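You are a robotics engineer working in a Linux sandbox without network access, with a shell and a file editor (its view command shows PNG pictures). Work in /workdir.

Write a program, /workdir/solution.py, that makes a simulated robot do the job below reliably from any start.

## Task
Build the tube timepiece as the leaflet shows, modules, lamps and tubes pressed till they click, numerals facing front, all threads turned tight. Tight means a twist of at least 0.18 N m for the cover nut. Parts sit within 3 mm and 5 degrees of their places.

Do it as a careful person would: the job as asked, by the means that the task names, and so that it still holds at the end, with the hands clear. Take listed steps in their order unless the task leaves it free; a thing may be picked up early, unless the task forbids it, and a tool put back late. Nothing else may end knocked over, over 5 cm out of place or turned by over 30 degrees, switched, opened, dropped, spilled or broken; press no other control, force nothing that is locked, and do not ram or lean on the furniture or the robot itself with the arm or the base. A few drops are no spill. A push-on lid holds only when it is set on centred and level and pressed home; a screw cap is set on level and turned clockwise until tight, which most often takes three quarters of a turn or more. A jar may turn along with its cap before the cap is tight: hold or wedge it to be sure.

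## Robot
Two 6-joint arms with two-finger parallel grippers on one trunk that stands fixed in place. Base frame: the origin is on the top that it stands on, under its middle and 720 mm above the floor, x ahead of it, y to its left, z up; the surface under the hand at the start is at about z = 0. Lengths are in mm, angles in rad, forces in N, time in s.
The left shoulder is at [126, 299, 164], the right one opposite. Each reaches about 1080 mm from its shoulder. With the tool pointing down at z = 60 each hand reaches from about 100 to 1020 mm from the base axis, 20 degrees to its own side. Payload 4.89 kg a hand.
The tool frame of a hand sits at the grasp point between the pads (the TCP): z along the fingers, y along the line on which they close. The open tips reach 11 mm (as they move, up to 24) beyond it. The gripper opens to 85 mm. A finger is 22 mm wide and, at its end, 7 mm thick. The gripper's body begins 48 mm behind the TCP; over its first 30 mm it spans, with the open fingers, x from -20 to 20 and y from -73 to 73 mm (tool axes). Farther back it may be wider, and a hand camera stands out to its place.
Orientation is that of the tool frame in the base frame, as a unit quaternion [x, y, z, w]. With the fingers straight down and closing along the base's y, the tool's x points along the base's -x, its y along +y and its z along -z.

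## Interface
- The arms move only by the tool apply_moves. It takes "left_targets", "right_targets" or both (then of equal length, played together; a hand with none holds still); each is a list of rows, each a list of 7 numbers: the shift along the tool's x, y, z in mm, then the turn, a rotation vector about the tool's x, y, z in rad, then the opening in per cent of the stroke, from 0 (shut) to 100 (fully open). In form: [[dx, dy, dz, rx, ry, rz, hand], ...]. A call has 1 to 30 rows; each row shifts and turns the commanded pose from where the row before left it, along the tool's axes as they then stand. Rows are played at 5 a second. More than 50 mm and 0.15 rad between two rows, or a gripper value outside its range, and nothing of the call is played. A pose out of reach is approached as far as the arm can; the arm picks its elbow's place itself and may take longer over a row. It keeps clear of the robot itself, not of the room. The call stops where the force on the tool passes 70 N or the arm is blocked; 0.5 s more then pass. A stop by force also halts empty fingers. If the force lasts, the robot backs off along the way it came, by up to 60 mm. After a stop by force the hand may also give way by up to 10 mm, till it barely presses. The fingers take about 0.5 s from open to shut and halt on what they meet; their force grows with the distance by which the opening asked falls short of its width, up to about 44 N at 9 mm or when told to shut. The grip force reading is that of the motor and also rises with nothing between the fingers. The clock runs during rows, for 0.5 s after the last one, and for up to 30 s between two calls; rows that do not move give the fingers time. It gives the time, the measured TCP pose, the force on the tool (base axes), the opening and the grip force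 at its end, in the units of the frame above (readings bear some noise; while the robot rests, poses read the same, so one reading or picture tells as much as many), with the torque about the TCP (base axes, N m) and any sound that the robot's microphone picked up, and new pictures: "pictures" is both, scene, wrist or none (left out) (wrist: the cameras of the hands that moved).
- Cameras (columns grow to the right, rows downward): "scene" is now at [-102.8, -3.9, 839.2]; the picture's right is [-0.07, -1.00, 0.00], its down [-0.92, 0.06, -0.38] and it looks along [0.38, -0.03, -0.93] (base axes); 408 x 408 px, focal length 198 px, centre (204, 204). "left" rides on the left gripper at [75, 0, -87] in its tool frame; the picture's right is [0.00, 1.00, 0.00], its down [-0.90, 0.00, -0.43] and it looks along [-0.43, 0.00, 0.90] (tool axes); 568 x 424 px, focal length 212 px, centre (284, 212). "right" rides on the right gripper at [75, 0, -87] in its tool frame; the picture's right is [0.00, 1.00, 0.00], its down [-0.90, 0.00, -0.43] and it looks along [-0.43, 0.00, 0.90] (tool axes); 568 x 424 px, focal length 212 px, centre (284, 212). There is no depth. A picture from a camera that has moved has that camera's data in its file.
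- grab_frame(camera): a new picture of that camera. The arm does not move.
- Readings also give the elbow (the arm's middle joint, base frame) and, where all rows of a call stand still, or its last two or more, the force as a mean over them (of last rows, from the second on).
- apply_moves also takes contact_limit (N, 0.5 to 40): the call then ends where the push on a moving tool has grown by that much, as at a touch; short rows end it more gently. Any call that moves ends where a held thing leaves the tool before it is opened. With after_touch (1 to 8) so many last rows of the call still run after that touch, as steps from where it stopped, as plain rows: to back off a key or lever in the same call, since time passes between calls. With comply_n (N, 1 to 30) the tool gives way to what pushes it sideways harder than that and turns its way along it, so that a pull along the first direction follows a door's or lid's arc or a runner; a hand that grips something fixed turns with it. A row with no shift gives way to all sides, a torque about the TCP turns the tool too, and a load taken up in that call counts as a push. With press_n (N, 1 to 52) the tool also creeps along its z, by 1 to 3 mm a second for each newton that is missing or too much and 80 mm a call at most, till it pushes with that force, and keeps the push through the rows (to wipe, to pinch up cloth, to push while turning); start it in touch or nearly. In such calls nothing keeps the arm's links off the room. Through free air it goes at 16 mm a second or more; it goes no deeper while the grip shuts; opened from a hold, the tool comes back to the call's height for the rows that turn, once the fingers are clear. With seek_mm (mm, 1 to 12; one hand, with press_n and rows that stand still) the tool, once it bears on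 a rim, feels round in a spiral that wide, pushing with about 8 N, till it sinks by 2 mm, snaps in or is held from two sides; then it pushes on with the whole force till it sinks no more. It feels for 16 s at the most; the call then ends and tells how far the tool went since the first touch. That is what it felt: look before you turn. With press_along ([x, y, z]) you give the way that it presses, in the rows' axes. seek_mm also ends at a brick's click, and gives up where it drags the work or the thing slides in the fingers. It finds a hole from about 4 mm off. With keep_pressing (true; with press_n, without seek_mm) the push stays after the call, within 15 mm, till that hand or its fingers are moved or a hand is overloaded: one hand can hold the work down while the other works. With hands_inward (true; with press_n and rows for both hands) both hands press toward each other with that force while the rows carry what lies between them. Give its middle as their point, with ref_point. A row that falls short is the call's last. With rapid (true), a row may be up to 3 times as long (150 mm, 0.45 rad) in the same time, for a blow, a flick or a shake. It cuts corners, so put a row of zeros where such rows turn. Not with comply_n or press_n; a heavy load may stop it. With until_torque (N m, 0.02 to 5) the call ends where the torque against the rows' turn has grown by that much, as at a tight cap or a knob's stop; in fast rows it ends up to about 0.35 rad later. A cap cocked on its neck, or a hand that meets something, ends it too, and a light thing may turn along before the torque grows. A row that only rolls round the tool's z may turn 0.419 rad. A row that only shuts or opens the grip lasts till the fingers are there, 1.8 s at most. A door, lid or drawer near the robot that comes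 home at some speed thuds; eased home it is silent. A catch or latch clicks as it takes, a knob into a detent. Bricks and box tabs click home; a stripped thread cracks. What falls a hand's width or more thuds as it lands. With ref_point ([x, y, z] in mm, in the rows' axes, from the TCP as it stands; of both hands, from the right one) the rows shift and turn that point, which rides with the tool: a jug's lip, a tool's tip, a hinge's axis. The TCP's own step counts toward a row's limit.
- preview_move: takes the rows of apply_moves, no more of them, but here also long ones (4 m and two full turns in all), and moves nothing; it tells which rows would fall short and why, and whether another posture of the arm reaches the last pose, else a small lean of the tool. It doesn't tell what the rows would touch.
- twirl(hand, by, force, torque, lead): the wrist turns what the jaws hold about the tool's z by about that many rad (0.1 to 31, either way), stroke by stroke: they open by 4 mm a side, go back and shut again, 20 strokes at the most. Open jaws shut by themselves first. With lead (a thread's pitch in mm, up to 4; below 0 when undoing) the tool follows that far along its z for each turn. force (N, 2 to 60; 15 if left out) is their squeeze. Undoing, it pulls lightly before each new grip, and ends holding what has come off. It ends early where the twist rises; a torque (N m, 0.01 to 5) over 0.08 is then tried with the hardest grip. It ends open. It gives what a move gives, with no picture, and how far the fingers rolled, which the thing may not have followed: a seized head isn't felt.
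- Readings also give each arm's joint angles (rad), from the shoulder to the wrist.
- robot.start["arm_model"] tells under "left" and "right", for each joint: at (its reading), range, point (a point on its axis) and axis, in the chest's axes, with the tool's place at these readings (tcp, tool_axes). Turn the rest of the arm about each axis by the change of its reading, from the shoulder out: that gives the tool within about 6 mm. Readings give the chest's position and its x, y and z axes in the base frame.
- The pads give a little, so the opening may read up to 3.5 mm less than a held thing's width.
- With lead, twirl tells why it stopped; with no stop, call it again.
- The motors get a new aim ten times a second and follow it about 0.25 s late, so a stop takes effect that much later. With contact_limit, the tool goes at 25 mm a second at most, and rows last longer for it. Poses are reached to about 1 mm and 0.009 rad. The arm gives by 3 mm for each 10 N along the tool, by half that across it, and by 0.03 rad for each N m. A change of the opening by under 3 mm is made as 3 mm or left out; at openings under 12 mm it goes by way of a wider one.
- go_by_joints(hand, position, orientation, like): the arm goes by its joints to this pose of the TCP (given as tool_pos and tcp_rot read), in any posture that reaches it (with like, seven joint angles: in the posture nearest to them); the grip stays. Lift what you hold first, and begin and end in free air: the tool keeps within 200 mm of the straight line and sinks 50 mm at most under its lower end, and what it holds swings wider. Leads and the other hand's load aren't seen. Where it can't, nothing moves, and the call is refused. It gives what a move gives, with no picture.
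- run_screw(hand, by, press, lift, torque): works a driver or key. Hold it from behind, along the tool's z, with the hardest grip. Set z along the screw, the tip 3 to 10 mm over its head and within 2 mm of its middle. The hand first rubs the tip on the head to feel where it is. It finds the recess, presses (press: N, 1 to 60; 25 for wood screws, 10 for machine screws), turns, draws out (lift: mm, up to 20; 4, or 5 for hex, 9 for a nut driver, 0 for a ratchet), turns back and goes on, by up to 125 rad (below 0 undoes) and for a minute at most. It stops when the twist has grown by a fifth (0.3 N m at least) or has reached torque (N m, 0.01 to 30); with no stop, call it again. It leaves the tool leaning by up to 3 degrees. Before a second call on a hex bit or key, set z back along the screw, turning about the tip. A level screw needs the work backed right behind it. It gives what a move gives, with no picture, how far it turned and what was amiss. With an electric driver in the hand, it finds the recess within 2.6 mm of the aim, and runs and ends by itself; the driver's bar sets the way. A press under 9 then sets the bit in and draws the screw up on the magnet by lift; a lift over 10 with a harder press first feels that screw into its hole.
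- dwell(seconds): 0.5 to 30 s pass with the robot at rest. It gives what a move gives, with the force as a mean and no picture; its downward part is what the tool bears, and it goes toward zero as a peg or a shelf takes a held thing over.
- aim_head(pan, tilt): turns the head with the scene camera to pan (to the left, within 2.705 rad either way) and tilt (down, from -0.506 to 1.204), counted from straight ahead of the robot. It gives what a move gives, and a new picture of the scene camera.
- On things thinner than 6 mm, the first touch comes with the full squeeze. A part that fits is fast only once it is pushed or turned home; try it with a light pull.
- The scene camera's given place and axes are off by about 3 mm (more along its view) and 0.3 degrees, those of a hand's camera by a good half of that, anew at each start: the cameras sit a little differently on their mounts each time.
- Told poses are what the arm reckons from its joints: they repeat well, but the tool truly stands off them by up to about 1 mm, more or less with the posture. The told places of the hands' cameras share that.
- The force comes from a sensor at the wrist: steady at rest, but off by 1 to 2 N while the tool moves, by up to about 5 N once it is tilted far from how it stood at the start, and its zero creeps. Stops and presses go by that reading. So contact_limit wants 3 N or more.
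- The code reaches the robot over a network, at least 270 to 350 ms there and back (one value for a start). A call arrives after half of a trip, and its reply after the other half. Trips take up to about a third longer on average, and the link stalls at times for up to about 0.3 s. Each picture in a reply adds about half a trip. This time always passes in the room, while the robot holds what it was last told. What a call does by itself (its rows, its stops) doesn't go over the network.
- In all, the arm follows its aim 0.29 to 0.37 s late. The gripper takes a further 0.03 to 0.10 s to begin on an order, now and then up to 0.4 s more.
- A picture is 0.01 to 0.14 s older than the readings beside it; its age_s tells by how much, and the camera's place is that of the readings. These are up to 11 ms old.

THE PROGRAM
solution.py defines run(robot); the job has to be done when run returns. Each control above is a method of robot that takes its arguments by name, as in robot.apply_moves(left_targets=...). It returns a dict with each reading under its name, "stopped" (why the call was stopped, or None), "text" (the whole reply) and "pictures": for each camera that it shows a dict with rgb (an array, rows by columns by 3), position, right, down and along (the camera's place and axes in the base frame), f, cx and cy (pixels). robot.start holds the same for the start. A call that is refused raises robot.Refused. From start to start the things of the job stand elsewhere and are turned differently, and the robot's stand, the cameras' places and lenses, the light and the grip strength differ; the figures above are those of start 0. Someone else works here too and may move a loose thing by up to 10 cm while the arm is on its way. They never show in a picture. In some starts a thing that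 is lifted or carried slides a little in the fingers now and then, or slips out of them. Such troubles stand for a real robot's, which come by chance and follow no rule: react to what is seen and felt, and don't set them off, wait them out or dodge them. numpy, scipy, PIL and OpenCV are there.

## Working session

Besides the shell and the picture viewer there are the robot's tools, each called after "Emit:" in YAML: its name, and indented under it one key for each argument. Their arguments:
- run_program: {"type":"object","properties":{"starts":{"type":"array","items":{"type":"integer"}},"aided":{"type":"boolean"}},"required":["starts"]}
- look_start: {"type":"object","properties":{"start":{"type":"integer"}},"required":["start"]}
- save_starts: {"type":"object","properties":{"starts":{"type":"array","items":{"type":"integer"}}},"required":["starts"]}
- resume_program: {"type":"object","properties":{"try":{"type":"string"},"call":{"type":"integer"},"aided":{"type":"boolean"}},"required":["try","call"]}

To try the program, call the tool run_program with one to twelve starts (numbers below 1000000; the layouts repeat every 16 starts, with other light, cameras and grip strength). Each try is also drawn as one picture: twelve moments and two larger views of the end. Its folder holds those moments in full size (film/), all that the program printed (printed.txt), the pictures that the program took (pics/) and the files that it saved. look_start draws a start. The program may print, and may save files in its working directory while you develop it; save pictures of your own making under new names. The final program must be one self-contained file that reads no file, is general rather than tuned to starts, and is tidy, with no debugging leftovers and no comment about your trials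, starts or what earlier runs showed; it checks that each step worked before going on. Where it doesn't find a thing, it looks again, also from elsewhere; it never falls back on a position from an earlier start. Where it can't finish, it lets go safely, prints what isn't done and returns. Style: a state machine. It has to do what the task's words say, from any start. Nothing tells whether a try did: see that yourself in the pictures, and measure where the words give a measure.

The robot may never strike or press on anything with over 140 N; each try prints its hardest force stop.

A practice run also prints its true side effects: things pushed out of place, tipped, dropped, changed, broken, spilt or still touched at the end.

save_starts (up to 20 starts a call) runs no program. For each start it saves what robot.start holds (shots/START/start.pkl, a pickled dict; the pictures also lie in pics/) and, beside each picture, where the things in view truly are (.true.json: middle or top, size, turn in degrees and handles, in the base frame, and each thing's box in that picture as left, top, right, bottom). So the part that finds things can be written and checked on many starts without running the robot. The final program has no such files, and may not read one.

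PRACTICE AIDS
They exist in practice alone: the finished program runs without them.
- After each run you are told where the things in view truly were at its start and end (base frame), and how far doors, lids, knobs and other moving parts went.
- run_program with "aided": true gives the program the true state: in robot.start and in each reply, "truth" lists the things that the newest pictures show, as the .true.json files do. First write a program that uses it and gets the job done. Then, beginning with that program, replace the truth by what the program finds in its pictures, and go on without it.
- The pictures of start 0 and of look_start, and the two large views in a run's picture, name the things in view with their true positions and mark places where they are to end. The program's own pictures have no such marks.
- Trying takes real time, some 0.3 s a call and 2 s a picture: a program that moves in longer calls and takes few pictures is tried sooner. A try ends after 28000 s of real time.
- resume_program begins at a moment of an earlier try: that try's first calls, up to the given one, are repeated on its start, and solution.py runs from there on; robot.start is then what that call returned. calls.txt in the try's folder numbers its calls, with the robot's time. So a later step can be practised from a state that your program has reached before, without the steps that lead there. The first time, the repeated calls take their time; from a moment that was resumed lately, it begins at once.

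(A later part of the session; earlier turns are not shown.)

```bash
cd /workdir && wc -l src/*.py dev/*.py && cat mk.sh lg.sh && cat src/k_build.py
```

```text
    77 src/a_head.py
    84 src/b_arm.py
   212 src/c_space.py
   139 src/d_body.py
   274 src/e_see.py
   146 src/f_kit.py
   221 src/g_find.py
   119 src/h_grasp.py
    83 src/i_chart.py
   140 src/j_cell.py
   436 src/k_build.py
    60 dev/base.py
    16 dev/c1.py
    54 dev/c2.py
    30 dev/d1.py
    20 dev/d2.py
    15 dev/e1.py
    17 dev/e10.py
    38 dev/e11.py
    26 dev/e12.py
    41 dev/e13.py
    27 dev/e14.py
    46 dev/e15.py
    25 dev/e16.py
    26 dev/e17.py
    13 dev/e18.py
    18 dev/e19.py
    28 dev/e2.py
    52 dev/e20.py
    45 dev/e21.py
    40 dev/e22.py
    30 dev/e23.py
    23 dev/e3.py
    12 dev/e30.py
    21 dev/e4.py
    37 dev/e5.py
    35 dev/e6.py
    37 dev/e7.py
    11 dev/e8.py
    19 dev/e9.py
     4 dev/ed.py
    33 dev/f1.py
    31 dev/g1.py
     7 dev/g2.py
    41 dev/g3.py
    33 dev/g4.py
    15 dev/g5.py
    21 dev/geo.py
    68 dev/gfit.py
    10 dev/k1.py
    33 dev/kin0.py
    33 dev/layouts.py
    21 dev/lib.py
     8 dev/m1.py
     3 dev/oldprims.py
    26 dev/p1.py
    31 dev/prevfit.py
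    13 dev/shots.py
    25 dev/show.py
    18 dev/t1.py
    25 dev/t2.py
    15 dev/t3.py
     8 dev/t4.py
    19 dev/t5.py
     9 dev/t6.py
     8 dev/t7.py
    15 dev/t8.py
    21 dev/truth.py
    15 dev/vs.py
    23 dev/x_body.py
    48 dev/x_dbg.py
    38 dev/x_rig.py
  3511 total
#!/bin/sh
# usage: mk.sh [experiment.py]  -> solution.py from the library parts and an experiment
cd /workdir && cat src/[a-z]_*.py "$@" > solution.py
#!/bin/sh
# usage: lg.sh START [width]
d=$(ls -d /workdir/runs/*_start$1 | tail -1)
grep -v "^      [a-z ]* \[.*(z" $d/log.txt | cut -c1-${2:-170}


# ---------------------------------------------------------------- the state machine

PECKS = [np.zeros(3), np.zeros(3), *[reach * carry(turn(Z, angle), X) for reach, step in ((0.9, 60), (1.8, 45))
                        for angle in range(0, 360, step)]]
SNAPPING = (*MODULES, LAMP, TUBE)
TIGHT = 0.28


def aim_for(held, place, level=False):
    """The pose on the arm's grid that brings a held part to a place. A slight lean makes up for the grid."""
    tool = place @ inverse(held)
    if level:
        turned = turn(Z, yaw_of(tool @ DOWN)) @ DOWN
        return on_grid(shifted(turned, place[:3, 3] - carry(turned, held[:3, 3])))
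    point, lever = np.round(tool[:3, 3]), place[:3, 3] - tool[:3, 3]
    lean = np.cross(lever, (tool[:3, 3] - point) * (1, 1, 0)) / (lever @ lever)
    return pose(point, Rotation.from_rotvec(lean).as_matrix() @ tool[:3, :3])


class Builder:
    """Each state is a method that does one step and returns the next state."""

    def __init__(self, robot):
        self.cell = Cell(robot)
        self.open = list(range(len(SEATS)))
        self.thing = self.grasp = self.seat = self.taken = self.hint = None
        self.troubles = self.pecks = 0

    @property
    def arm(self):
        return self.cell.arm

    @property
    def chart(self):
        return self.cell.chart

    @property
    def kind(self):
        return SEATS[self.open[0]][0]

    @property
    def place(self):
        """Where the part in hand is to go: on its seat, or on a spot where it is set down to be taken anew."""
        return self.grasp.seat if self.seat is None else self.chart.plinth.frame @ self.grasp.seat

    @property
    def height(self):
        """How far the part in hand is above its place."""
        return (self.arm.measured @ self.chart.held - self.place)[2, 3]

    def run(self):
        state = self.prepare
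        while state:
            try:
                state = state()
            except (Trouble, self.cell.robot.Refused) as trouble:
                print(f'{state.__name__}: {trouble}')
                self.troubles += 1
                state = self.recover if self.troubles < 8 else None if state == self.give_up else self.give_up
        if self.open:
            print('Not done:', ', '.join(SEATS[seat][0].name for seat in self.open))

    # Finding the kit

    def prepare(self):
        """Stands both arms up, and finds the bench and the plinth with the scene camera."""
        cell = self.cell
        bench = find_mat([cell.overview(0.0)]) or find_mat([cell.overview(pan) for pan in (-0.6, 0.6)])
        if bench is None:
            raise Trouble('the mat does not show')
        cell.chart = Chart(bench)
        for hand in HANDS:
            cell.park(hand)
        view = cell.overview(0.0)
        cell.chart.bench = bench = find_mat([view]) or bench
        view.balance(bench, [])
        cell.chart.things.append(find_slab([Search(view, bench, [])], PLINTH, bench))
        return self.survey

    def survey(self):
        """Calibrates both hand cameras on the plinth and charts the bench."""
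        bench, shots = self.chart.bench, []
        for hand in ('left', 'right'):
            shots += self.cell.calibrate(hand)
            for y in bench.left - 110 - 260 * np.arange(4):
                if (y > 0) == (hand == 'left'):
                    shots.append(self.cell.look_at((bench.far - 170, y, 0), WIDE, 10, hands=[hand]))
        self.chart.revise([self.cell.view(shot) for shot in shots if shot])
        self.chart.floor = 0
        return self.choose

    def choose(self):
        """Picks the next part in the leaflet's order."""
        if not self.open:
            return self.finish
        loose = self.chart.loose(self.kind)
        if not loose:
            return self.search
        self.thing = min(loose, key=lambda thing: thing.middle[0])
        return self.locate

    def search(self):
        """Looks for a missing part: round where it was last seen, then all over the bench."""
        bench, eyes = self.chart.bench, []
        hint = self.chart.plinth.middle if self.hint is None else self.hint
        spots = lattice((130, bench.far - 110), bench.left - 50 - 180 * np.arange(6), [0])
        for spot in [hint * (1, 1, 0)] * 2 + sorted(spots, key=lambda spot: np.linalg.norm(spot - hint)):
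            shot = self.cell.look_at(spot, 240, 20, eyes)
            if shot:
                eyes.append(shot.picture['position'])
                self.chart.revise([self.cell.view(shot)])
                if self.chart.loose(self.kind):
                    return self.choose
        raise Trouble(f'no {self.kind.name} is to be seen')

    def locate(self):
        """Measures from two sides how the chosen part lies."""
        chart, thing, views = self.chart, self.thing, []
        self.hint = thing.middle
        if thing.kind is TUBE:
            return self.read_tube
        for _ in range(2):
            shot = self.cell.look_at(thing.middle, NEAR, 28, [view.eye for view in views])
            views += [self.cell.view(shot)] if shot else []
        if not views:
            raise Trouble(f'no view of the {thing.kind.name}')
        chart.things.remove(thing)
        found = chart.find(views, thing.kind, thing.middle, 40)
        if found:
            self.thing = min(found, key=lambda other: np.linalg.norm(other.middle - thing.middle))
            if thing.kind in MODULES:
                free = chart.judge(views, self.thing, free=True)
                print('      level %.2f free %.2f lean %.0f'%(self.thing.merit,free.merit,lean_of(free.frame)))
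                if free.merit > self.thing.merit + 0.05 or lean_of(self.thing.frame) > 5:
                    self.thing = free
            chart.note(self.thing)
        chart.revise(views)
        return self.plan if self.thing in chart.things else self.choose

    def read_tube(self):
        """Measures where the chosen tube stands and which way its numeral faces."""
        chart, tube = self.chart, self.thing
        for side in yaw_of(tube.frame) - 90 + np.array([0, 50, -50, 110, -110, 180]):
            shot = self.cell.look_at(carry(tube.frame, 11 * Z), NEAR, 42, side=side)
            if shot:
                view = self.cell.view(shot)
                chart.revise([view])
                if tube not in chart.things:
                    return self.choose
                frame = read_mark(view, chart.judge([view], tube).frame, solids_of(chart.apart_from(tube), glass=True))
                if frame is not None:
                    tube.frame = frame
                    return self.plan
        raise Trouble('the mark on the tube does not show')

    # Taking a part

    def plan(self):
        """Chooses hand, hold and seat. A part that no hold brings to its seat is first set down elsewhere."""
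        thing, plinth = self.thing, self.chart.plinth.frame
        planners = {hand: self.cell.planner(hand, thing) for hand in HANDS}
        seats = {seat: plinth @ SEATS[seat][1] for seat in self.open if SEATS[seat][0] is thing.kind}
        self.grasp = best_grasp(planners, thing, sum((turned_seats(thing.kind, frame) for frame in seats.values()), []),
                                plinth, self.arm.hand)
        if self.grasp:
            self.seat = min(seats, key=lambda seat: distance(seats[seat], self.grasp.seat))
            self.grasp.seat = inverse(plinth) @ self.grasp.seat
        else:
            self.seat = None
            self.grasp = best_grasp(planners, thing, turned_seats(thing.kind, self.spare_spot(), keyed=False), None,
                                    self.arm.hand)
        if not self.grasp:
            raise Trouble(f'no way to take the {thing.kind.name}')
        return self.fetch

    def spare_spot(self):
        """A free place near the chosen part at which an upright hand can take it."""
        thing, bench = self.thing, self.chart.bench
        spots = lattice(np.arange(160, bench.far - 70, 15), np.arange(bench.left - MAT_LENGTH, bench.left, 15), [0])
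        room = np.minimum(Clutter(solids_of(self.chart.apart_from(thing))).distances(spots + 10 * Z), 55)
        from_arms = np.hypot(spots[:, 0] - SHOULDER[0], np.abs(spots[:, 1]) + SHOULDER[1])
        cost = np.linalg.norm(spots - thing.middle, axis=1) - 20 * room - 20 * np.minimum(from_arms, 300)
        return pose(spots[np.argmin(cost)])

    def fetch(self):
        """Looks once more from right above the part, takes it and lifts it."""
        cell, thing, grasp = self.cell, self.thing, self.grasp
        tool = thing.frame @ inverse(grasp.held)
        way = way_out(tool)
        cell.arms[grasp.hand].opening = grasp.opening
        cell.go(grasp.hand, shifted(tool, HOVER * way))
        seen = self.chart.judge([cell.view(cell.shoot())], thing)
        print('      hover',seen.merit,(seen.frame-thing.frame)[:3,3],angle_between(seen.frame,thing.frame))
        if seen.merit < 0.4:
            raise Trouble(f'the {thing.kind.name} is not as it was')
        thing.frame = seen.frame
        tool = thing.frame @ inverse(grasp.held)
        self.arm.line(on_grid(shifted(tool, 24 * way)))
        self.arm.settle(self.arm.aim)
        if self.arm.feel(on_grid(tool), 6, 4):
            raise Trouble(f'the fingers met something on their way to the {thing.kind.name}')
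        if abs(self.arm.grip(0) - grasp.pinch.width) > 2.5:
            raise Trouble(f'the fingers did not close on the {thing.kind.name}')
        self.chart.load = thing
        self.chart.held = self.taken = pose(carry(inverse(self.arm.measured), tool[:3, 3]) * (1, 0, 1)) @ grasp.held
        if self.arm.feel(shifted(self.arm.aim, 12 * Z), 12, 4):
            raise Trouble(f'the {thing.kind.name} does not come free')
        self.arm.line(shifted(self.arm.aim, (HOVER - 12) * Z))
        self.pecks = 0
        return self.bring

    # Setting it in

    def measure_load(self, view):
        """Measures how the part sits in the fingers, starting from how it was taken."""
        chart, tool, kind = self.chart, self.arm.measured, self.thing.kind
        frame = tool @ self.taken
        pivot = pose(carry(frame, self.grasp.pinch.point), tool[:3, :3])
        seen, share = home_in([view], kind, frame, (1.5, 0.6, 0.2, 0.1, 0.3, 0.5 * (kind.period > 0)), pivot=pivot)
        def show(F): return '%s %s'%((inverse(tool)@F-self.taken)[:3,3],np.degrees(Rotation.from_matrix((inverse(tool)@F@inverse(self.taken))[:3,:3]).as_rotvec()).round(1))
        print('      load %.2f'%share,show(seen),'gap',self.arm.gap)
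        if share < 0.3:
            raise Trouble(f'the {kind.name} does not show in the fingers')
        chart.held = inverse(tool) @ seen

    def look_past_load(self):
        """Measures the part in hand and the plinth in one picture."""
        view, kind = self.cell.view(self.cell.shoot()), self.thing.kind
        self.measure_load(view)
        if self.seat is not None:
            load = Thing(kind, self.arm.measured @ self.chart.held)
            self.chart.measure_plinth(view, solids_of([load], glass=True))

    def over(self, height, offset=0.0):
        """The hand's pose that holds the part so high over its place."""
        level = self.thing.kind is NUT and self.seat is not None
        return aim_for(self.chart.held, shifted(self.place, height * Z + offset), level)

    def bring(self):
        """Carries the part over its place."""
        self.cell.go(self.arm.hand, self.over(HOVER))
        self.look_past_load()
        if self.seat is None:
            return self.set_down
        return self.align if distance(self.over(HOVER), self.arm.aim) < 6 else self.bring

    def set_down(self):
        """Lowers the part till it stands on the spare spot."""
        self.arm.line(self.over(8))
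        self.arm.feel(shifted(self.arm.aim, -14 * Z))
        return self.release

    def align(self):
        """Holds the part just over its socket, and corrects the hand until one picture shows the two in line.

        After a miss it aims a little to the side. A nut is first aimed beside its stud, to learn the stud's height.
        """
        arm, kind = self.arm, self.thing.kind
        offsets = [2.5 * arm.aim[:3, 1]] * (kind is NUT) + PECKS
        if self.pecks >= len(offsets):
            raise Trouble(f'the {kind.name} does not go in')
        offset, ends = offsets[self.pecks], np.outer((1, -1), X) * (kind.radius - 10) * (kind.period > 0)
        for attempt in range(4):
            tool = self.over(kind.entry + 5, offset)
            if attempt and np.allclose(tool, arm.aim, atol=0.004):
                break
            if arm.feel(tool, 6, 8):
                raise Trouble(f'the {kind.name} met something above its seat')
            arm.settle(tool)
            self.look_past_load()
            miss = np.abs(carry(arm.measured @ self.chart.held, ends) - carry(self.place, ends) - offset)[:, :2].max()
            print('      miss %.2f'%miss,self.chart.plinth.frame[:3,3],'%.2f'%yaw_of(self.chart.plinth.frame))
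            if miss > 6:
                return self.bring
            if miss < 0.4 + 0.1 * attempt + 0.6 * (kind is COVER or kind is NUT and not self.pecks):
                break
        return self.set_in

    def set_in(self):
        """Lowers the part till it touches and tries whether it is in. The socket's rim tells its true height."""
        arm, kind = self.arm, self.thing.kind
        arm.heard, above = '', arm.aim
        arm.feel(shifted(arm.aim, -(self.height + 1.5) * Z))
        touch, inside = self.height, kind.entry - 1.3 if kind is NUT else 3.5
        if touch > 3.5:
            arm.press(17 if kind in MODULES else 6)
        if kind is TUBE and self.height > inside:
            self.find_keyway()
        height = self.height
        print('      peck',self.pecks,'touch %.1f height %.1f'%(touch,self.height),arm.force,arm.heard,(arm.measured@self.chart.held-self.place)[:2,3])
        if kind is NUT and self.pecks and height < inside:
            return self.screw
        if kind is not NUT and (height < inside or height < touch - (0.9 if kind in MODULES else 3)):
            return self.press_home
        arm.ease()
        if arm.feel(above, 3.5) and kind in MODULES:
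            return self.press_home
        self.taken = inverse(above) @ shifted(above @ self.taken, np.clip(kind.entry - height, -4, 4) * Z)
        self.chart.held = inverse(above) @ shifted(above @ self.chart.held, np.clip(kind.entry - height, -4, 4) * Z)
        self.pecks += 1
        return self.align

    def turn_under_push(self, degrees, step, **options):
        """Turns the hand counterclockwise while it pushes lightly. Returns whether the twist stopped it."""
        arm = self.arm
        count = max(1, round(abs(degrees) / step))
        stop = arm.play([spun(arm.aim, degrees * row / count) for row in range(1, count + 1)], press_n=4,
                        press_along=(-arm.aim[2, :3]).tolist(), **options)
        arm.aim = shifted(arm.aim, ((arm.measured - arm.aim)[2, 3] - arm.GIVE * max(arm.force[2], 0)) * Z)
        return bool(stop)

    def find_keyway(self):
        """Turns the tube to and fro till its key drops in."""
        for degrees in (SWEEP, -2 * SWEEP):
            self.turn_under_push(degrees, 3, until_torque=0.08)
            if self.height < 3.5:
                return

    def press_home(self):
        """Presses the part down; one that snaps in, ever harder till it clicks."""
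        arm, kind = self.arm, self.thing.kind
        for force in (18, 25, 32, 39, 46) if kind in SNAPPING else (6, 6, 9, 12):
            if kind not in SNAPPING and self.height > 2:
                arm.feel(shifted(arm.aim, -(self.height + 1.5) * Z))
            arm.press(force)
            print('      press',force,'height %.1f'%self.height,arm.force,arm.heard)
            if 'snap' in arm.heard if kind in SNAPPING else self.height < 2:
                arm.ease()
                return self.face_front if kind is TUBE else self.release
        arm.ease()
        if kind in MODULES:
            return self.press_board
        raise Trouble(f'the {kind.name} does not go home')

    def press_board(self):
        """Loosens the hold on a module that sticks half way, and presses on its board with the fingertips."""
        arm = self.arm
        arm.grip(self.grasp.pinch.width + 3)
        for force in (10, 20, 30, 40, 50):
            arm.press(force)
            print('      board',force,'height %.1f'%self.height,arm.force,arm.heard)
            if 'snap' in arm.heard:
                break
        arm.ease()
        self.seat = self.seat if 'snap' in arm.heard else None
        return self.release

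    def face_front(self):
        """Feels for both ends of the tube's play in its keyway and leaves it midway."""
        arm, ends = self.arm, []
        start = arm.aim
        for sign in (1, -1):
            arm.play(straight(arm.aim, spun(start, sign * 30), 5, 1.0), until_torque=0.06)
            ends.append(wrap(yaw_of(arm.measured @ inverse(start))))
        print('      ends',np.round(ends,1))
        if not 12 < ends[0] - ends[1] < 36:
            raise Trouble('the tube does not turn in its keyway as it should')
        arm.follow(straight(arm.aim, spun(start, np.mean(ends)), 5, 3))
        arm.settle(arm.aim)
        return self.release

    def screw(self):
        """Turns the nut down, stroke by stroke, till it is tight."""
        arm = self.arm
        start, opening = on_grid(arm.aim), self.grasp.pinch.width + RELEASE
        span = stroke(self.cell.planner(arm.hand), start, opening)
        for _ in range(3300 // span + 2):
            slack = arm.twist
            if self.turn_under_push(-span, 15, until_torque=0.1):
                for _ in range(12):
                    print('      twist %.2f'%(arm.twist-slack),'height %.1f'%self.height)
                    if abs(arm.twist - slack) > TIGHT:
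                        if self.height > 2.5:
                            raise Trouble('the nut jams before it is down')
                        return self.release
                    self.turn_under_push(-4, 2)
            print('      stroke',span,'height %.1f'%self.height,arm.force,arm.twist)
            level = arm.measured[2, 3]
            arm.grip(opening)
            back = wrap(yaw_of(start @ inverse(arm.aim)) - 170) + 170
            arm.play([spun(arm.aim, back * share) for share in np.linspace(0, 1, int(back / 22) + 2)[1:]])
            arm.settle(pose((*start[:2, 3], round(level)), start[:3, :3]))
            if abs(arm.grip(0) - self.grasp.pinch.width) > 2.5:
                raise Trouble('the nut came off its stud')
        raise Trouble('the nut does not get tight')

    def release(self):
        """Opens the fingers and draws them off the part."""
        arm, thing = self.arm, self.thing
        thing.frame, thing.seated = self.place, self.seat is not None
        self.chart.load = None
        arm.grip(self.grasp.pinch.width + RELEASE)
        arm.line(on_grid(shifted(arm.aim, HOVER * way_out(arm.aim))))
        arm.settle(arm.aim)
        return self.check if thing.seated else self.locate

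    def check(self):
        """Makes sure by a picture that the part has stayed on its seat."""
        view = self.cell.view(self.cell.shoot())
        self.chart.measure_plinth(view)
        seen = self.chart.judge([view], self.thing)
        print('      check %.2f'%seen.merit,(seen.frame-self.thing.frame)[:3,3],'edges %.2f'%fit([view],self.thing.kind,self.thing.frame,(1,1,.3,0,0,.5),solids_of(self.chart.apart_from(self.thing)))[1])
        self.open.remove(self.seat)
        self.troubles = 0
        return self.choose

    # Ending, well or not

    def recover(self):
        """Gets the hand clear and takes the work up again where it can."""
        arm, chart = self.arm, self.chart
        if chart is None or chart.floor:
            return self.prepare
        if chart.load and arm.gap < self.grasp.pinch.width - 4:
            self.hint = (arm.measured @ chart.held)[:3, 3]
            chart.things.remove(chart.load)
            chart.load = None
        if not chart.load and arm.opening == 0:
            arm.grip(self.grasp.opening)
        if arm.aim[2, 3] < 130:
            arm.feel(on_grid(shifted(arm.aim, 45 * Z)), 10, 4)
        arm.settle(on_grid(arm.aim))
        return self.bring if chart.load else self.choose

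    def finish(self):
        self.cell.park(self.arm.hand)
        return None

    def give_up(self):
        return None


def run(robot):
    Builder(robot).run()
```

```bash
cd /workdir && cat src/a_head.py src/d_body.py src/f_kit.py
```

```text
"""Builds the tube timepiece: modules, spacers, cover, nuts, lamps and tubes, in the leaflet's order.

Lengths are in mm. A pose is a 4 x 4 matrix in the base frame. One arm works at a time while the
other stands upright. Every part is measured with the hand camera before it is taken, measured again
in the hand against the plinth, set in by touch, and checked before the next one is begun.
"""
import itertools
import re
from collections import Counter
from dataclasses import dataclass, field, replace
from functools import cached_property

import cv2
import numpy as np
from scipy import ndimage
from scipy.spatial.transform import Rotation

HANDS = ('right', 'left')
X, Y, Z = np.eye(3)


# ---------------------------------------------------------------- poses

def pose(position=(0, 0, 0), rotation=np.eye(3)):
    result = np.eye(4)
    result[:3, :3], result[:3, 3] = rotation, position
    return result


def turn(axis, degrees):
    return pose(rotation=Rotation.from_rotvec(np.multiply(axis, np.radians(degrees))).as_matrix())


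def upright(x, y, z=0.0, yaw=0.0):
    return pose((x, y, z)) @ turn(Z, yaw)


def shifted(frame, offset):
    return pose(offset) @ frame


def inverse(frame):
    return np.linalg.inv(frame)


def carry(frame, points):
    return np.asarray(points, float) @ frame[:3, :3].T + frame[:3, 3]


def yaw_of(frame):
    return np.degrees(np.arctan2(frame[1, 0] - frame[0, 1], frame[0, 0] + frame[1, 1]))


def lean_of(frame):
    return np.degrees(np.arccos(np.clip(frame[2, 2], -1, 1)))


def wrap(degrees, period=360):
    return (degrees + period / 2) % period - period / 2


def angle_between(a, b):
    return np.degrees(np.arccos(np.clip((np.trace(a[:3, :3].T @ b[:3, :3]) - 1) / 2, -1, 1)))


def distance(a, b):
    return np.linalg.norm(a[:3, 3] - b[:3, 3])


def straight(start, goal, step, degrees=8.0):
    count = max(1, int(np.ceil(distance(start, goal) / step)), int(np.ceil(angle_between(start, goal) / degrees)))
    spin = Rotation.from_matrix(goal[:3, :3] @ start[:3, :3].T).as_rotvec()
    return [pose(start[:3, 3] + s * (goal[:3, 3] - start[:3, 3]),
                 Rotation.from_rotvec(s * spin).as_matrix() @ start[:3, :3]) for s in np.arange(1, count + 1) / count]


DOWN = turn(Y, 180)


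# ---------------------------------------------------------------- moving the robot

class Trouble(Exception):
    """A step did not go as it should; the state machine decides how to go on."""


def told_pose(reply, hand):
    return pose(reply[hand + '_tool_pos'], Rotation.from_quat(reply[hand + '_tcp_rot']).as_matrix())


def on_grid(tool):
    """The nearest pose that the arm can take: it moves in steps of 1 mm and half a degree."""
    result = pose(np.round(tool[:3, 3]), tool[:3, :3])
    if lean_of(tool @ DOWN) < 0.3:
        result[:3, :3] = (turn(Z, np.round(2 * yaw_of(tool @ DOWN)) / 2) @ DOWN)[:3, :3]
    return result


class Arm:
    """One arm. It keeps track of the pose that it was last told to take."""
    GIVE = 0.35

    def __init__(self, robot, hand):
        self.robot, self.hand, self.reply = robot, hand, robot.start
        self.aim = self.measured
        self.opening = min(self.gap, 85.0)
        self.heard = ''

    @property
    def measured(self):
        return told_pose(self.reply, self.hand)

    @property
    def joints(self):
        return np.delete(self.reply[self.hand + '_joint angles'], 2)

    @property
    def gap(self):
        return self.reply[self.hand + '_finger_gap']

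    @property
    def force(self):
        return np.array(self.reply[self.hand + '_ft_force'])

    @property
    def twist(self):
        return self.reply[self.hand + '_torque'][2]

    def rows(self, path):
        rows = []
        for start, goal in zip([self.aim, *path], path):
            step = inverse(start) @ goal
            spin = Rotation.from_matrix(step[:3, :3]).as_rotvec()
            rows.append([*step[:3, 3].tolist(), *spin.tolist(), float(min(self.opening / 0.85, 100))])
        return {self.hand + '_targets': rows}

    def play(self, path, **options):
        """Plays the poses as rows. Returns why the arm stopped short, or None."""
        for first in range(0, len(path), 30):
            batch = path[first:first + 30]
            self.reply = self.robot.apply_moves(**self.rows(batch), **options)
            self.heard += ' '.join(re.findall(r'heard: (.*)', self.reply['text']))
            stop = self.reply['stopped']
            if stop and 'measured one' in stop:
                self.aim = self.measured
            elif stop:
                self.aim = self.nearest([self.aim, *batch])
            else:
                self.aim = batch[-1]
            if stop:
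                return stop
        return None

    def nearest(self, path):
        fine = [tool for a, b in zip(path, path[1:]) for tool in [a, *straight(a, b, 0.25, 0.25)]]
        measured = self.measured
        return min(fine, key=lambda tool: distance(tool, measured) + angle_between(tool, measured))

    def near_aim(self, tolerance):
        return distance(self.aim, self.measured) < tolerance and angle_between(self.aim, self.measured) < tolerance / 2

    def follow(self, path):
        """Goes along a path through free air and makes sure that it got there."""
        stop = self.play(path)
        if not stop and not self.near_aim(3):
            print('      lag',(self.measured-self.aim)[:3,3],angle_between(self.aim,self.measured),len(path))
            stop = self.rest(2)
        if not stop and not self.near_aim(3) and self.near_aim(15):
            print('      off',(self.measured-self.aim)[:3,3],angle_between(self.aim,self.measured),self.reply['text'][-300:])
            self.settle(self.aim)
        if stop or not self.near_aim(3):
            self.aim = self.measured
            raise Trouble(f'the {self.hand} arm stopped short: {stop or "it was held back"}')

    def line(self, goal, step=40.0):
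        self.follow(straight(self.aim, goal, step))

    def rest(self, rows=1, **options):
        return self.play([self.aim] * rows, **options)

    def grip(self, opening):
        self.opening = opening
        self.rest()
        return self.gap

    def feel(self, goal, force=4.0, step=1.5):
        """Moves straight toward the goal until it touches. Returns whether it touched."""
        return bool(self.play(straight(self.aim, goal, step), contact_limit=force))

    def press(self, force, rows=5, **options):
        """Pushes straight down and keeps the push."""
        along = (-self.aim[2, :3]).tolist()
        self.rest(rows, press_n=force, press_along=along, **options)
        drift = self.measured[:3, 3] - self.GIVE * max(self.force[2], 0) * Z - self.aim[:3, 3]
        self.aim = shifted(self.aim, drift if 'seek_mm' in options else drift * Z)

    def ease(self):
        """Takes the push off without leaving the touch."""
        self.play([shifted(self.aim, (self.measured - self.aim)[2, 3] * Z)] * 2)

    def settle(self, tool):
        """Takes a nearby pose as an absolute aim, which ends any doubt about the pose last told."""
        q = joints_for(self.hand, tool)
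        try:
            self.reply = self.robot.go_by_joints(
                hand=self.hand, position=tool[:3, 3].tolist(), like=np.insert(q, 2, 0).tolist(),
                orientation=Rotation.from_matrix(tool[:3, :3]).as_quat().tolist())
            self.aim = self.measured if self.reply['stopped'] else tool
        except self.robot.Refused:
            self.line(tool)

    def accepts(self, path):
        """Whether the robot itself finds every pose of this path in reach."""
        try:
            return 'every row is in reach' in self.robot.preview_move(**self.rows(path))['text']
        except self.robot.Refused:
            return False


# ---------------------------------------------------------------- the kit

@dataclass
class Pinch:
    """Where the fingers may take a part: a point, the way they close, the width, and how low they may reach."""
    point: tuple
    azimuth: float
    width: float
    floor: float
    cost: float = 0.0


@dataclass(eq=False)
class Kind:
    """The shape of a thing. Its origin is at the middle of its foot, its front is toward -y.

    It is found by its key colour. Period is the turn after which it looks the same, 0 if it is round.
    Tips are the turns about x at which it can lie, and entry is how far above its seat it meets the socket.
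    """
    name: str
    key: str
    solids: list
    holes: tuple = ()
    period: int = 360
    tips: tuple = (0,)
    pinches: tuple = ()
    entry: float = 0.0
    glass: tuple = ()

    def edges(self, eye):
        return np.vstack([silhouette(solid, eye) for solid in self.solids if solid.edged]
                         + [hole for hole in self.holes if eye[2] > hole[0, 2]])

    def at(self, frame):
        return [solid.moved(frame) for solid in self.solids]

    @cached_property
    def corners(self):
        return np.vstack([solid.corners() for solid in (*self.solids, *self.glass)])

    @cached_property
    def points(self):
        return np.vstack([solid.points() for solid in (*self.solids, *self.glass)])

    @cached_property
    def middle(self):
        return (self.corners.min(0) + self.corners.max(0)) / 2

    @cached_property
    def keynote(self):
        """The middle of the part of it that has the key colour."""
        return next(solid for solid in self.solids if solid.colour == self.key).frame[:3, 3]

    @cached_property
    def radius(self):
        return np.linalg.norm(self.corners - self.middle, axis=1).max()

    def lying(self, tip):
        """Its pose when it lies so on level ground, with its middle over the origin."""
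        frame = turn(X, tip) @ pose(-self.middle)
        return shifted(frame, -carry(frame, self.corners)[:, 2].min() * Z)


def module(name, colour, length, plug, components, pinches):
    solids = [block(0, 0, plug, 6, 0, 7, 'black'), block(0, 0, length, 24, 7, 8.6, colour),
              block(2.8 - length / 2, -9.2, 5.6, 5.6, 8.6, 8.65, 'white', edged=False), *components]
    corner = segment((-length / 2, -4, 8.6), (8 - length / 2, -12, 8.6), X + Y, 'white')
    return Kind(name, colour, solids, (corner,), tips=(0, 38, -38, 125, -125, 180), pinches=pinches, entry=7)


def all_round(height, width, floor):
    return tuple(Pinch((0, 0, height), azimuth, width, floor) for azimuth in range(0, 180, 15))


BOARD, ROW, BACK, HOLDER_TOP, SUNK = 27.6, -19.0, 24.0, 14.0, 7.0
TUBE_PLACES, LAMP_PLACES, STUD_PLACES = (-88, -62, -13, 13, 62, 88), (-37.5, 37.5), (-120, 120)
MODULE_PLACES = ((-75, 'red', 54.5, 39.4), (0, 'blue', 48.6, 31.4), (70, 'purple', 40.5, 23.4))
COVER_BORES = (*[(x, 11) for x in TUBE_PLACES], *[(x, 6.8) for x in LAMP_PLACES], *[(x, 3.6) for x in STUD_PLACES])

PLINTH = Kind('plinth', 'green', [
    block(0, 0, 272, 90, 0, 26, 'wood', edged=False), block(0, 0, 262, 80, 26, BOARD, 'green'),
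    *[block(x, BACK, pad, 28.5, BOARD, BOARD + 0.1, colour) for x, colour, pad, _ in MODULE_PLACES],
    *[block(x, BACK, socket, 11.4, BOARD, 35.6, 'dark') for x, _, _, socket in MODULE_PLACES],
    *[cylinder(x, ROW, 11, BOARD, 36.6, 'white') for x in TUBE_PLACES],
    *[cylinder(x, ROW, 7, BOARD, 36.2, 'white') for x in LAMP_PLACES],
    *[cylinder(x, ROW, 3, BOARD, 51.6, edged=False) for x in STUD_PLACES]],
    (*[circle(x, ROW, 36.6, 3.9, 'black', 90, 140) for x in TUBE_PLACES],
     *[circle(x, ROW, 36.2, 2.5, 'black') for x in LAMP_PLACES]))
SUPPLY = module('supply module', 'red', 50, 33,
                [block(12, 0, 16, 16, 8.6, 17, 'metal'), cylinder(-8, 2, 5, 8.6, 18.6, 'metal')],
                (Pinch((3.5, 1, 13), 0, 33, 9.6), Pinch((7, 0, 13), 90, 16, 9.6, 35)))
CONTROLLER = module('controller module', 'blue', 44, 25,
                    [block(8, 0, 20, 16, 8.6, 16.5, 'metal'), block(-10, 2, 8, 8, 8.6, 9.6, 'dark')],
                    (Pinch((8, 0, 13.5), 0, 20, 10.4), Pinch((4, 0, 13), 90, 16, 9.6, 15)))
TIMEKEEPER = module('timekeeper module', 'purple', 36, 17, [cylinder(5, 0, 9.6, 8.6, 16.7, 'metal')],
                    tuple(Pinch((5, 0, 13), azimuth, 19.4, 9.6, cost)
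                          for azimuth, cost in ((0, 0), (90, 5), (45, 10), (135, 10))))
SPACER = Kind('spacer', 'brass', [cylinder(0, 0, 6.6, 0, 11.4, 'brass')],
              period=0, tips=(0, 90), pinches=all_round(7, 13.4, 2), entry=23)
COVER = Kind('cover', 'dark', [block(0, 0, 262, 38, 0, 4, 'dark', bores=COVER_BORES)],
             tuple(circle(x, 0, z, radius, 'any') for x, radius in COVER_BORES for z in (0, 4)), period=180,
             pinches=tuple(Pinch((x, 0, z), 90, 38, z - 3.5, abs(x) + 9 * (z - 2))
                           for x in (0, 25, -25) for z in (2, 4.3)), entry=12)
NUT = Kind('nut', 'cream', [cylinder(0, 0, 7, 0, 4.5, 'brass'), cylinder(0, 0, 12.6, 4.5, 14.6, 'cream')],
           (circle(0, 0, 14.6, 3.1, 'black'),), period=0, tips=(0, 90, 180), pinches=all_round(9.5, 25.8, 2.5),
           entry=8.6)
LAMP = Kind('lamp', 'orange', [cylinder(0, 0, 2, 0, 7, edged=False), cylinder(0, 0, 6, 7, 28.8, 'white'),
                               cylinder(0, 0, 2.7, 28.8, 40.5, 'orange')],
            period=0, tips=(90,), pinches=all_round(23, 12.1, 16), entry=7)
TUBE = Kind('tube', 'black', [
    cylinder(0, 0, 3.5, 0, 7, edged=False), cylinder(0, 0, 9.3, 7, 15, 'black'),
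    cylinder(0, 0, 6.5, 15, 47.6, 'black', edged=False), cylinder(0, 0, 7.25, 47.6, 48, 'white')],
    period=0, tips=(90,), pinches=all_round(46, 18, 36.5), entry=7.2, glass=(cylinder(0, 0, 9.1, 15, 64),))
TUBE_HOLDER = Kind('tube holder', 'grey', [block(0, 0, 190, 88, 0, HOLDER_TOP, 'grey')])
MODULE_HOLDER = Kind('module holder', 'grey', [block(0, 0, 215, 36, 0, HOLDER_TOP, 'grey')], period=180)
COVER_REST = Kind('cover rest', 'brass', [block(0, 0, 184, 14, 0, 6, 'brass'),
                                          *[block(x, 0, 14, 50, 0, 12, 'brass') for x in (-85, 85)]], period=180)
SLOTS = {TUBE: lattice((-75, -25, 25), (-26, 26), [SUNK]), LAMP: lattice([75], (-26, 26), [SUNK]),
         SUPPLY: [(73, 0, SUNK)], CONTROLLER: [(3, 0, SUNK)], TIMEKEEPER: [(-75, 0, SUNK)]}
MODULES = (SUPPLY, CONTROLLER, TIMEKEEPER)
TOPS = {PLINTH: BOARD, COVER: 4, TUBE_HOLDER: HOLDER_TOP, MODULE_HOLDER: HOLDER_TOP}
REST_TOP = 12.0

SEATS = [*[(kind, upright(x, BACK, 28.6)) for kind, (x, *_) in zip(MODULES, MODULE_PLACES)],
         *[(SPACER, upright(x, ROW, BOARD)) for x in STUD_PLACES], (COVER, upright(0, ROW, 39.6)),
         *[(NUT, upright(x, ROW, 43.6)) for x in STUD_PLACES], *[(LAMP, upright(x, ROW, 29.4)) for x in LAMP_PLACES],
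         *[(TUBE, upright(x, ROW, 29.7)) for x in TUBE_PLACES]]
KIT = Counter(kind for kind, _ in SEATS)


@dataclass(eq=False)
class Thing:
    kind: Kind
    frame: np.ndarray
    merit: float = 0.0
    seated: bool = False

    @property
    def middle(self):
        return carry(self.frame, self.kind.middle)


def solids_of(things, glass=False):
    return [solid.moved(thing.frame) for thing in things for solid in (*thing.kind.solids, *thing.kind.glass * glass)]
```

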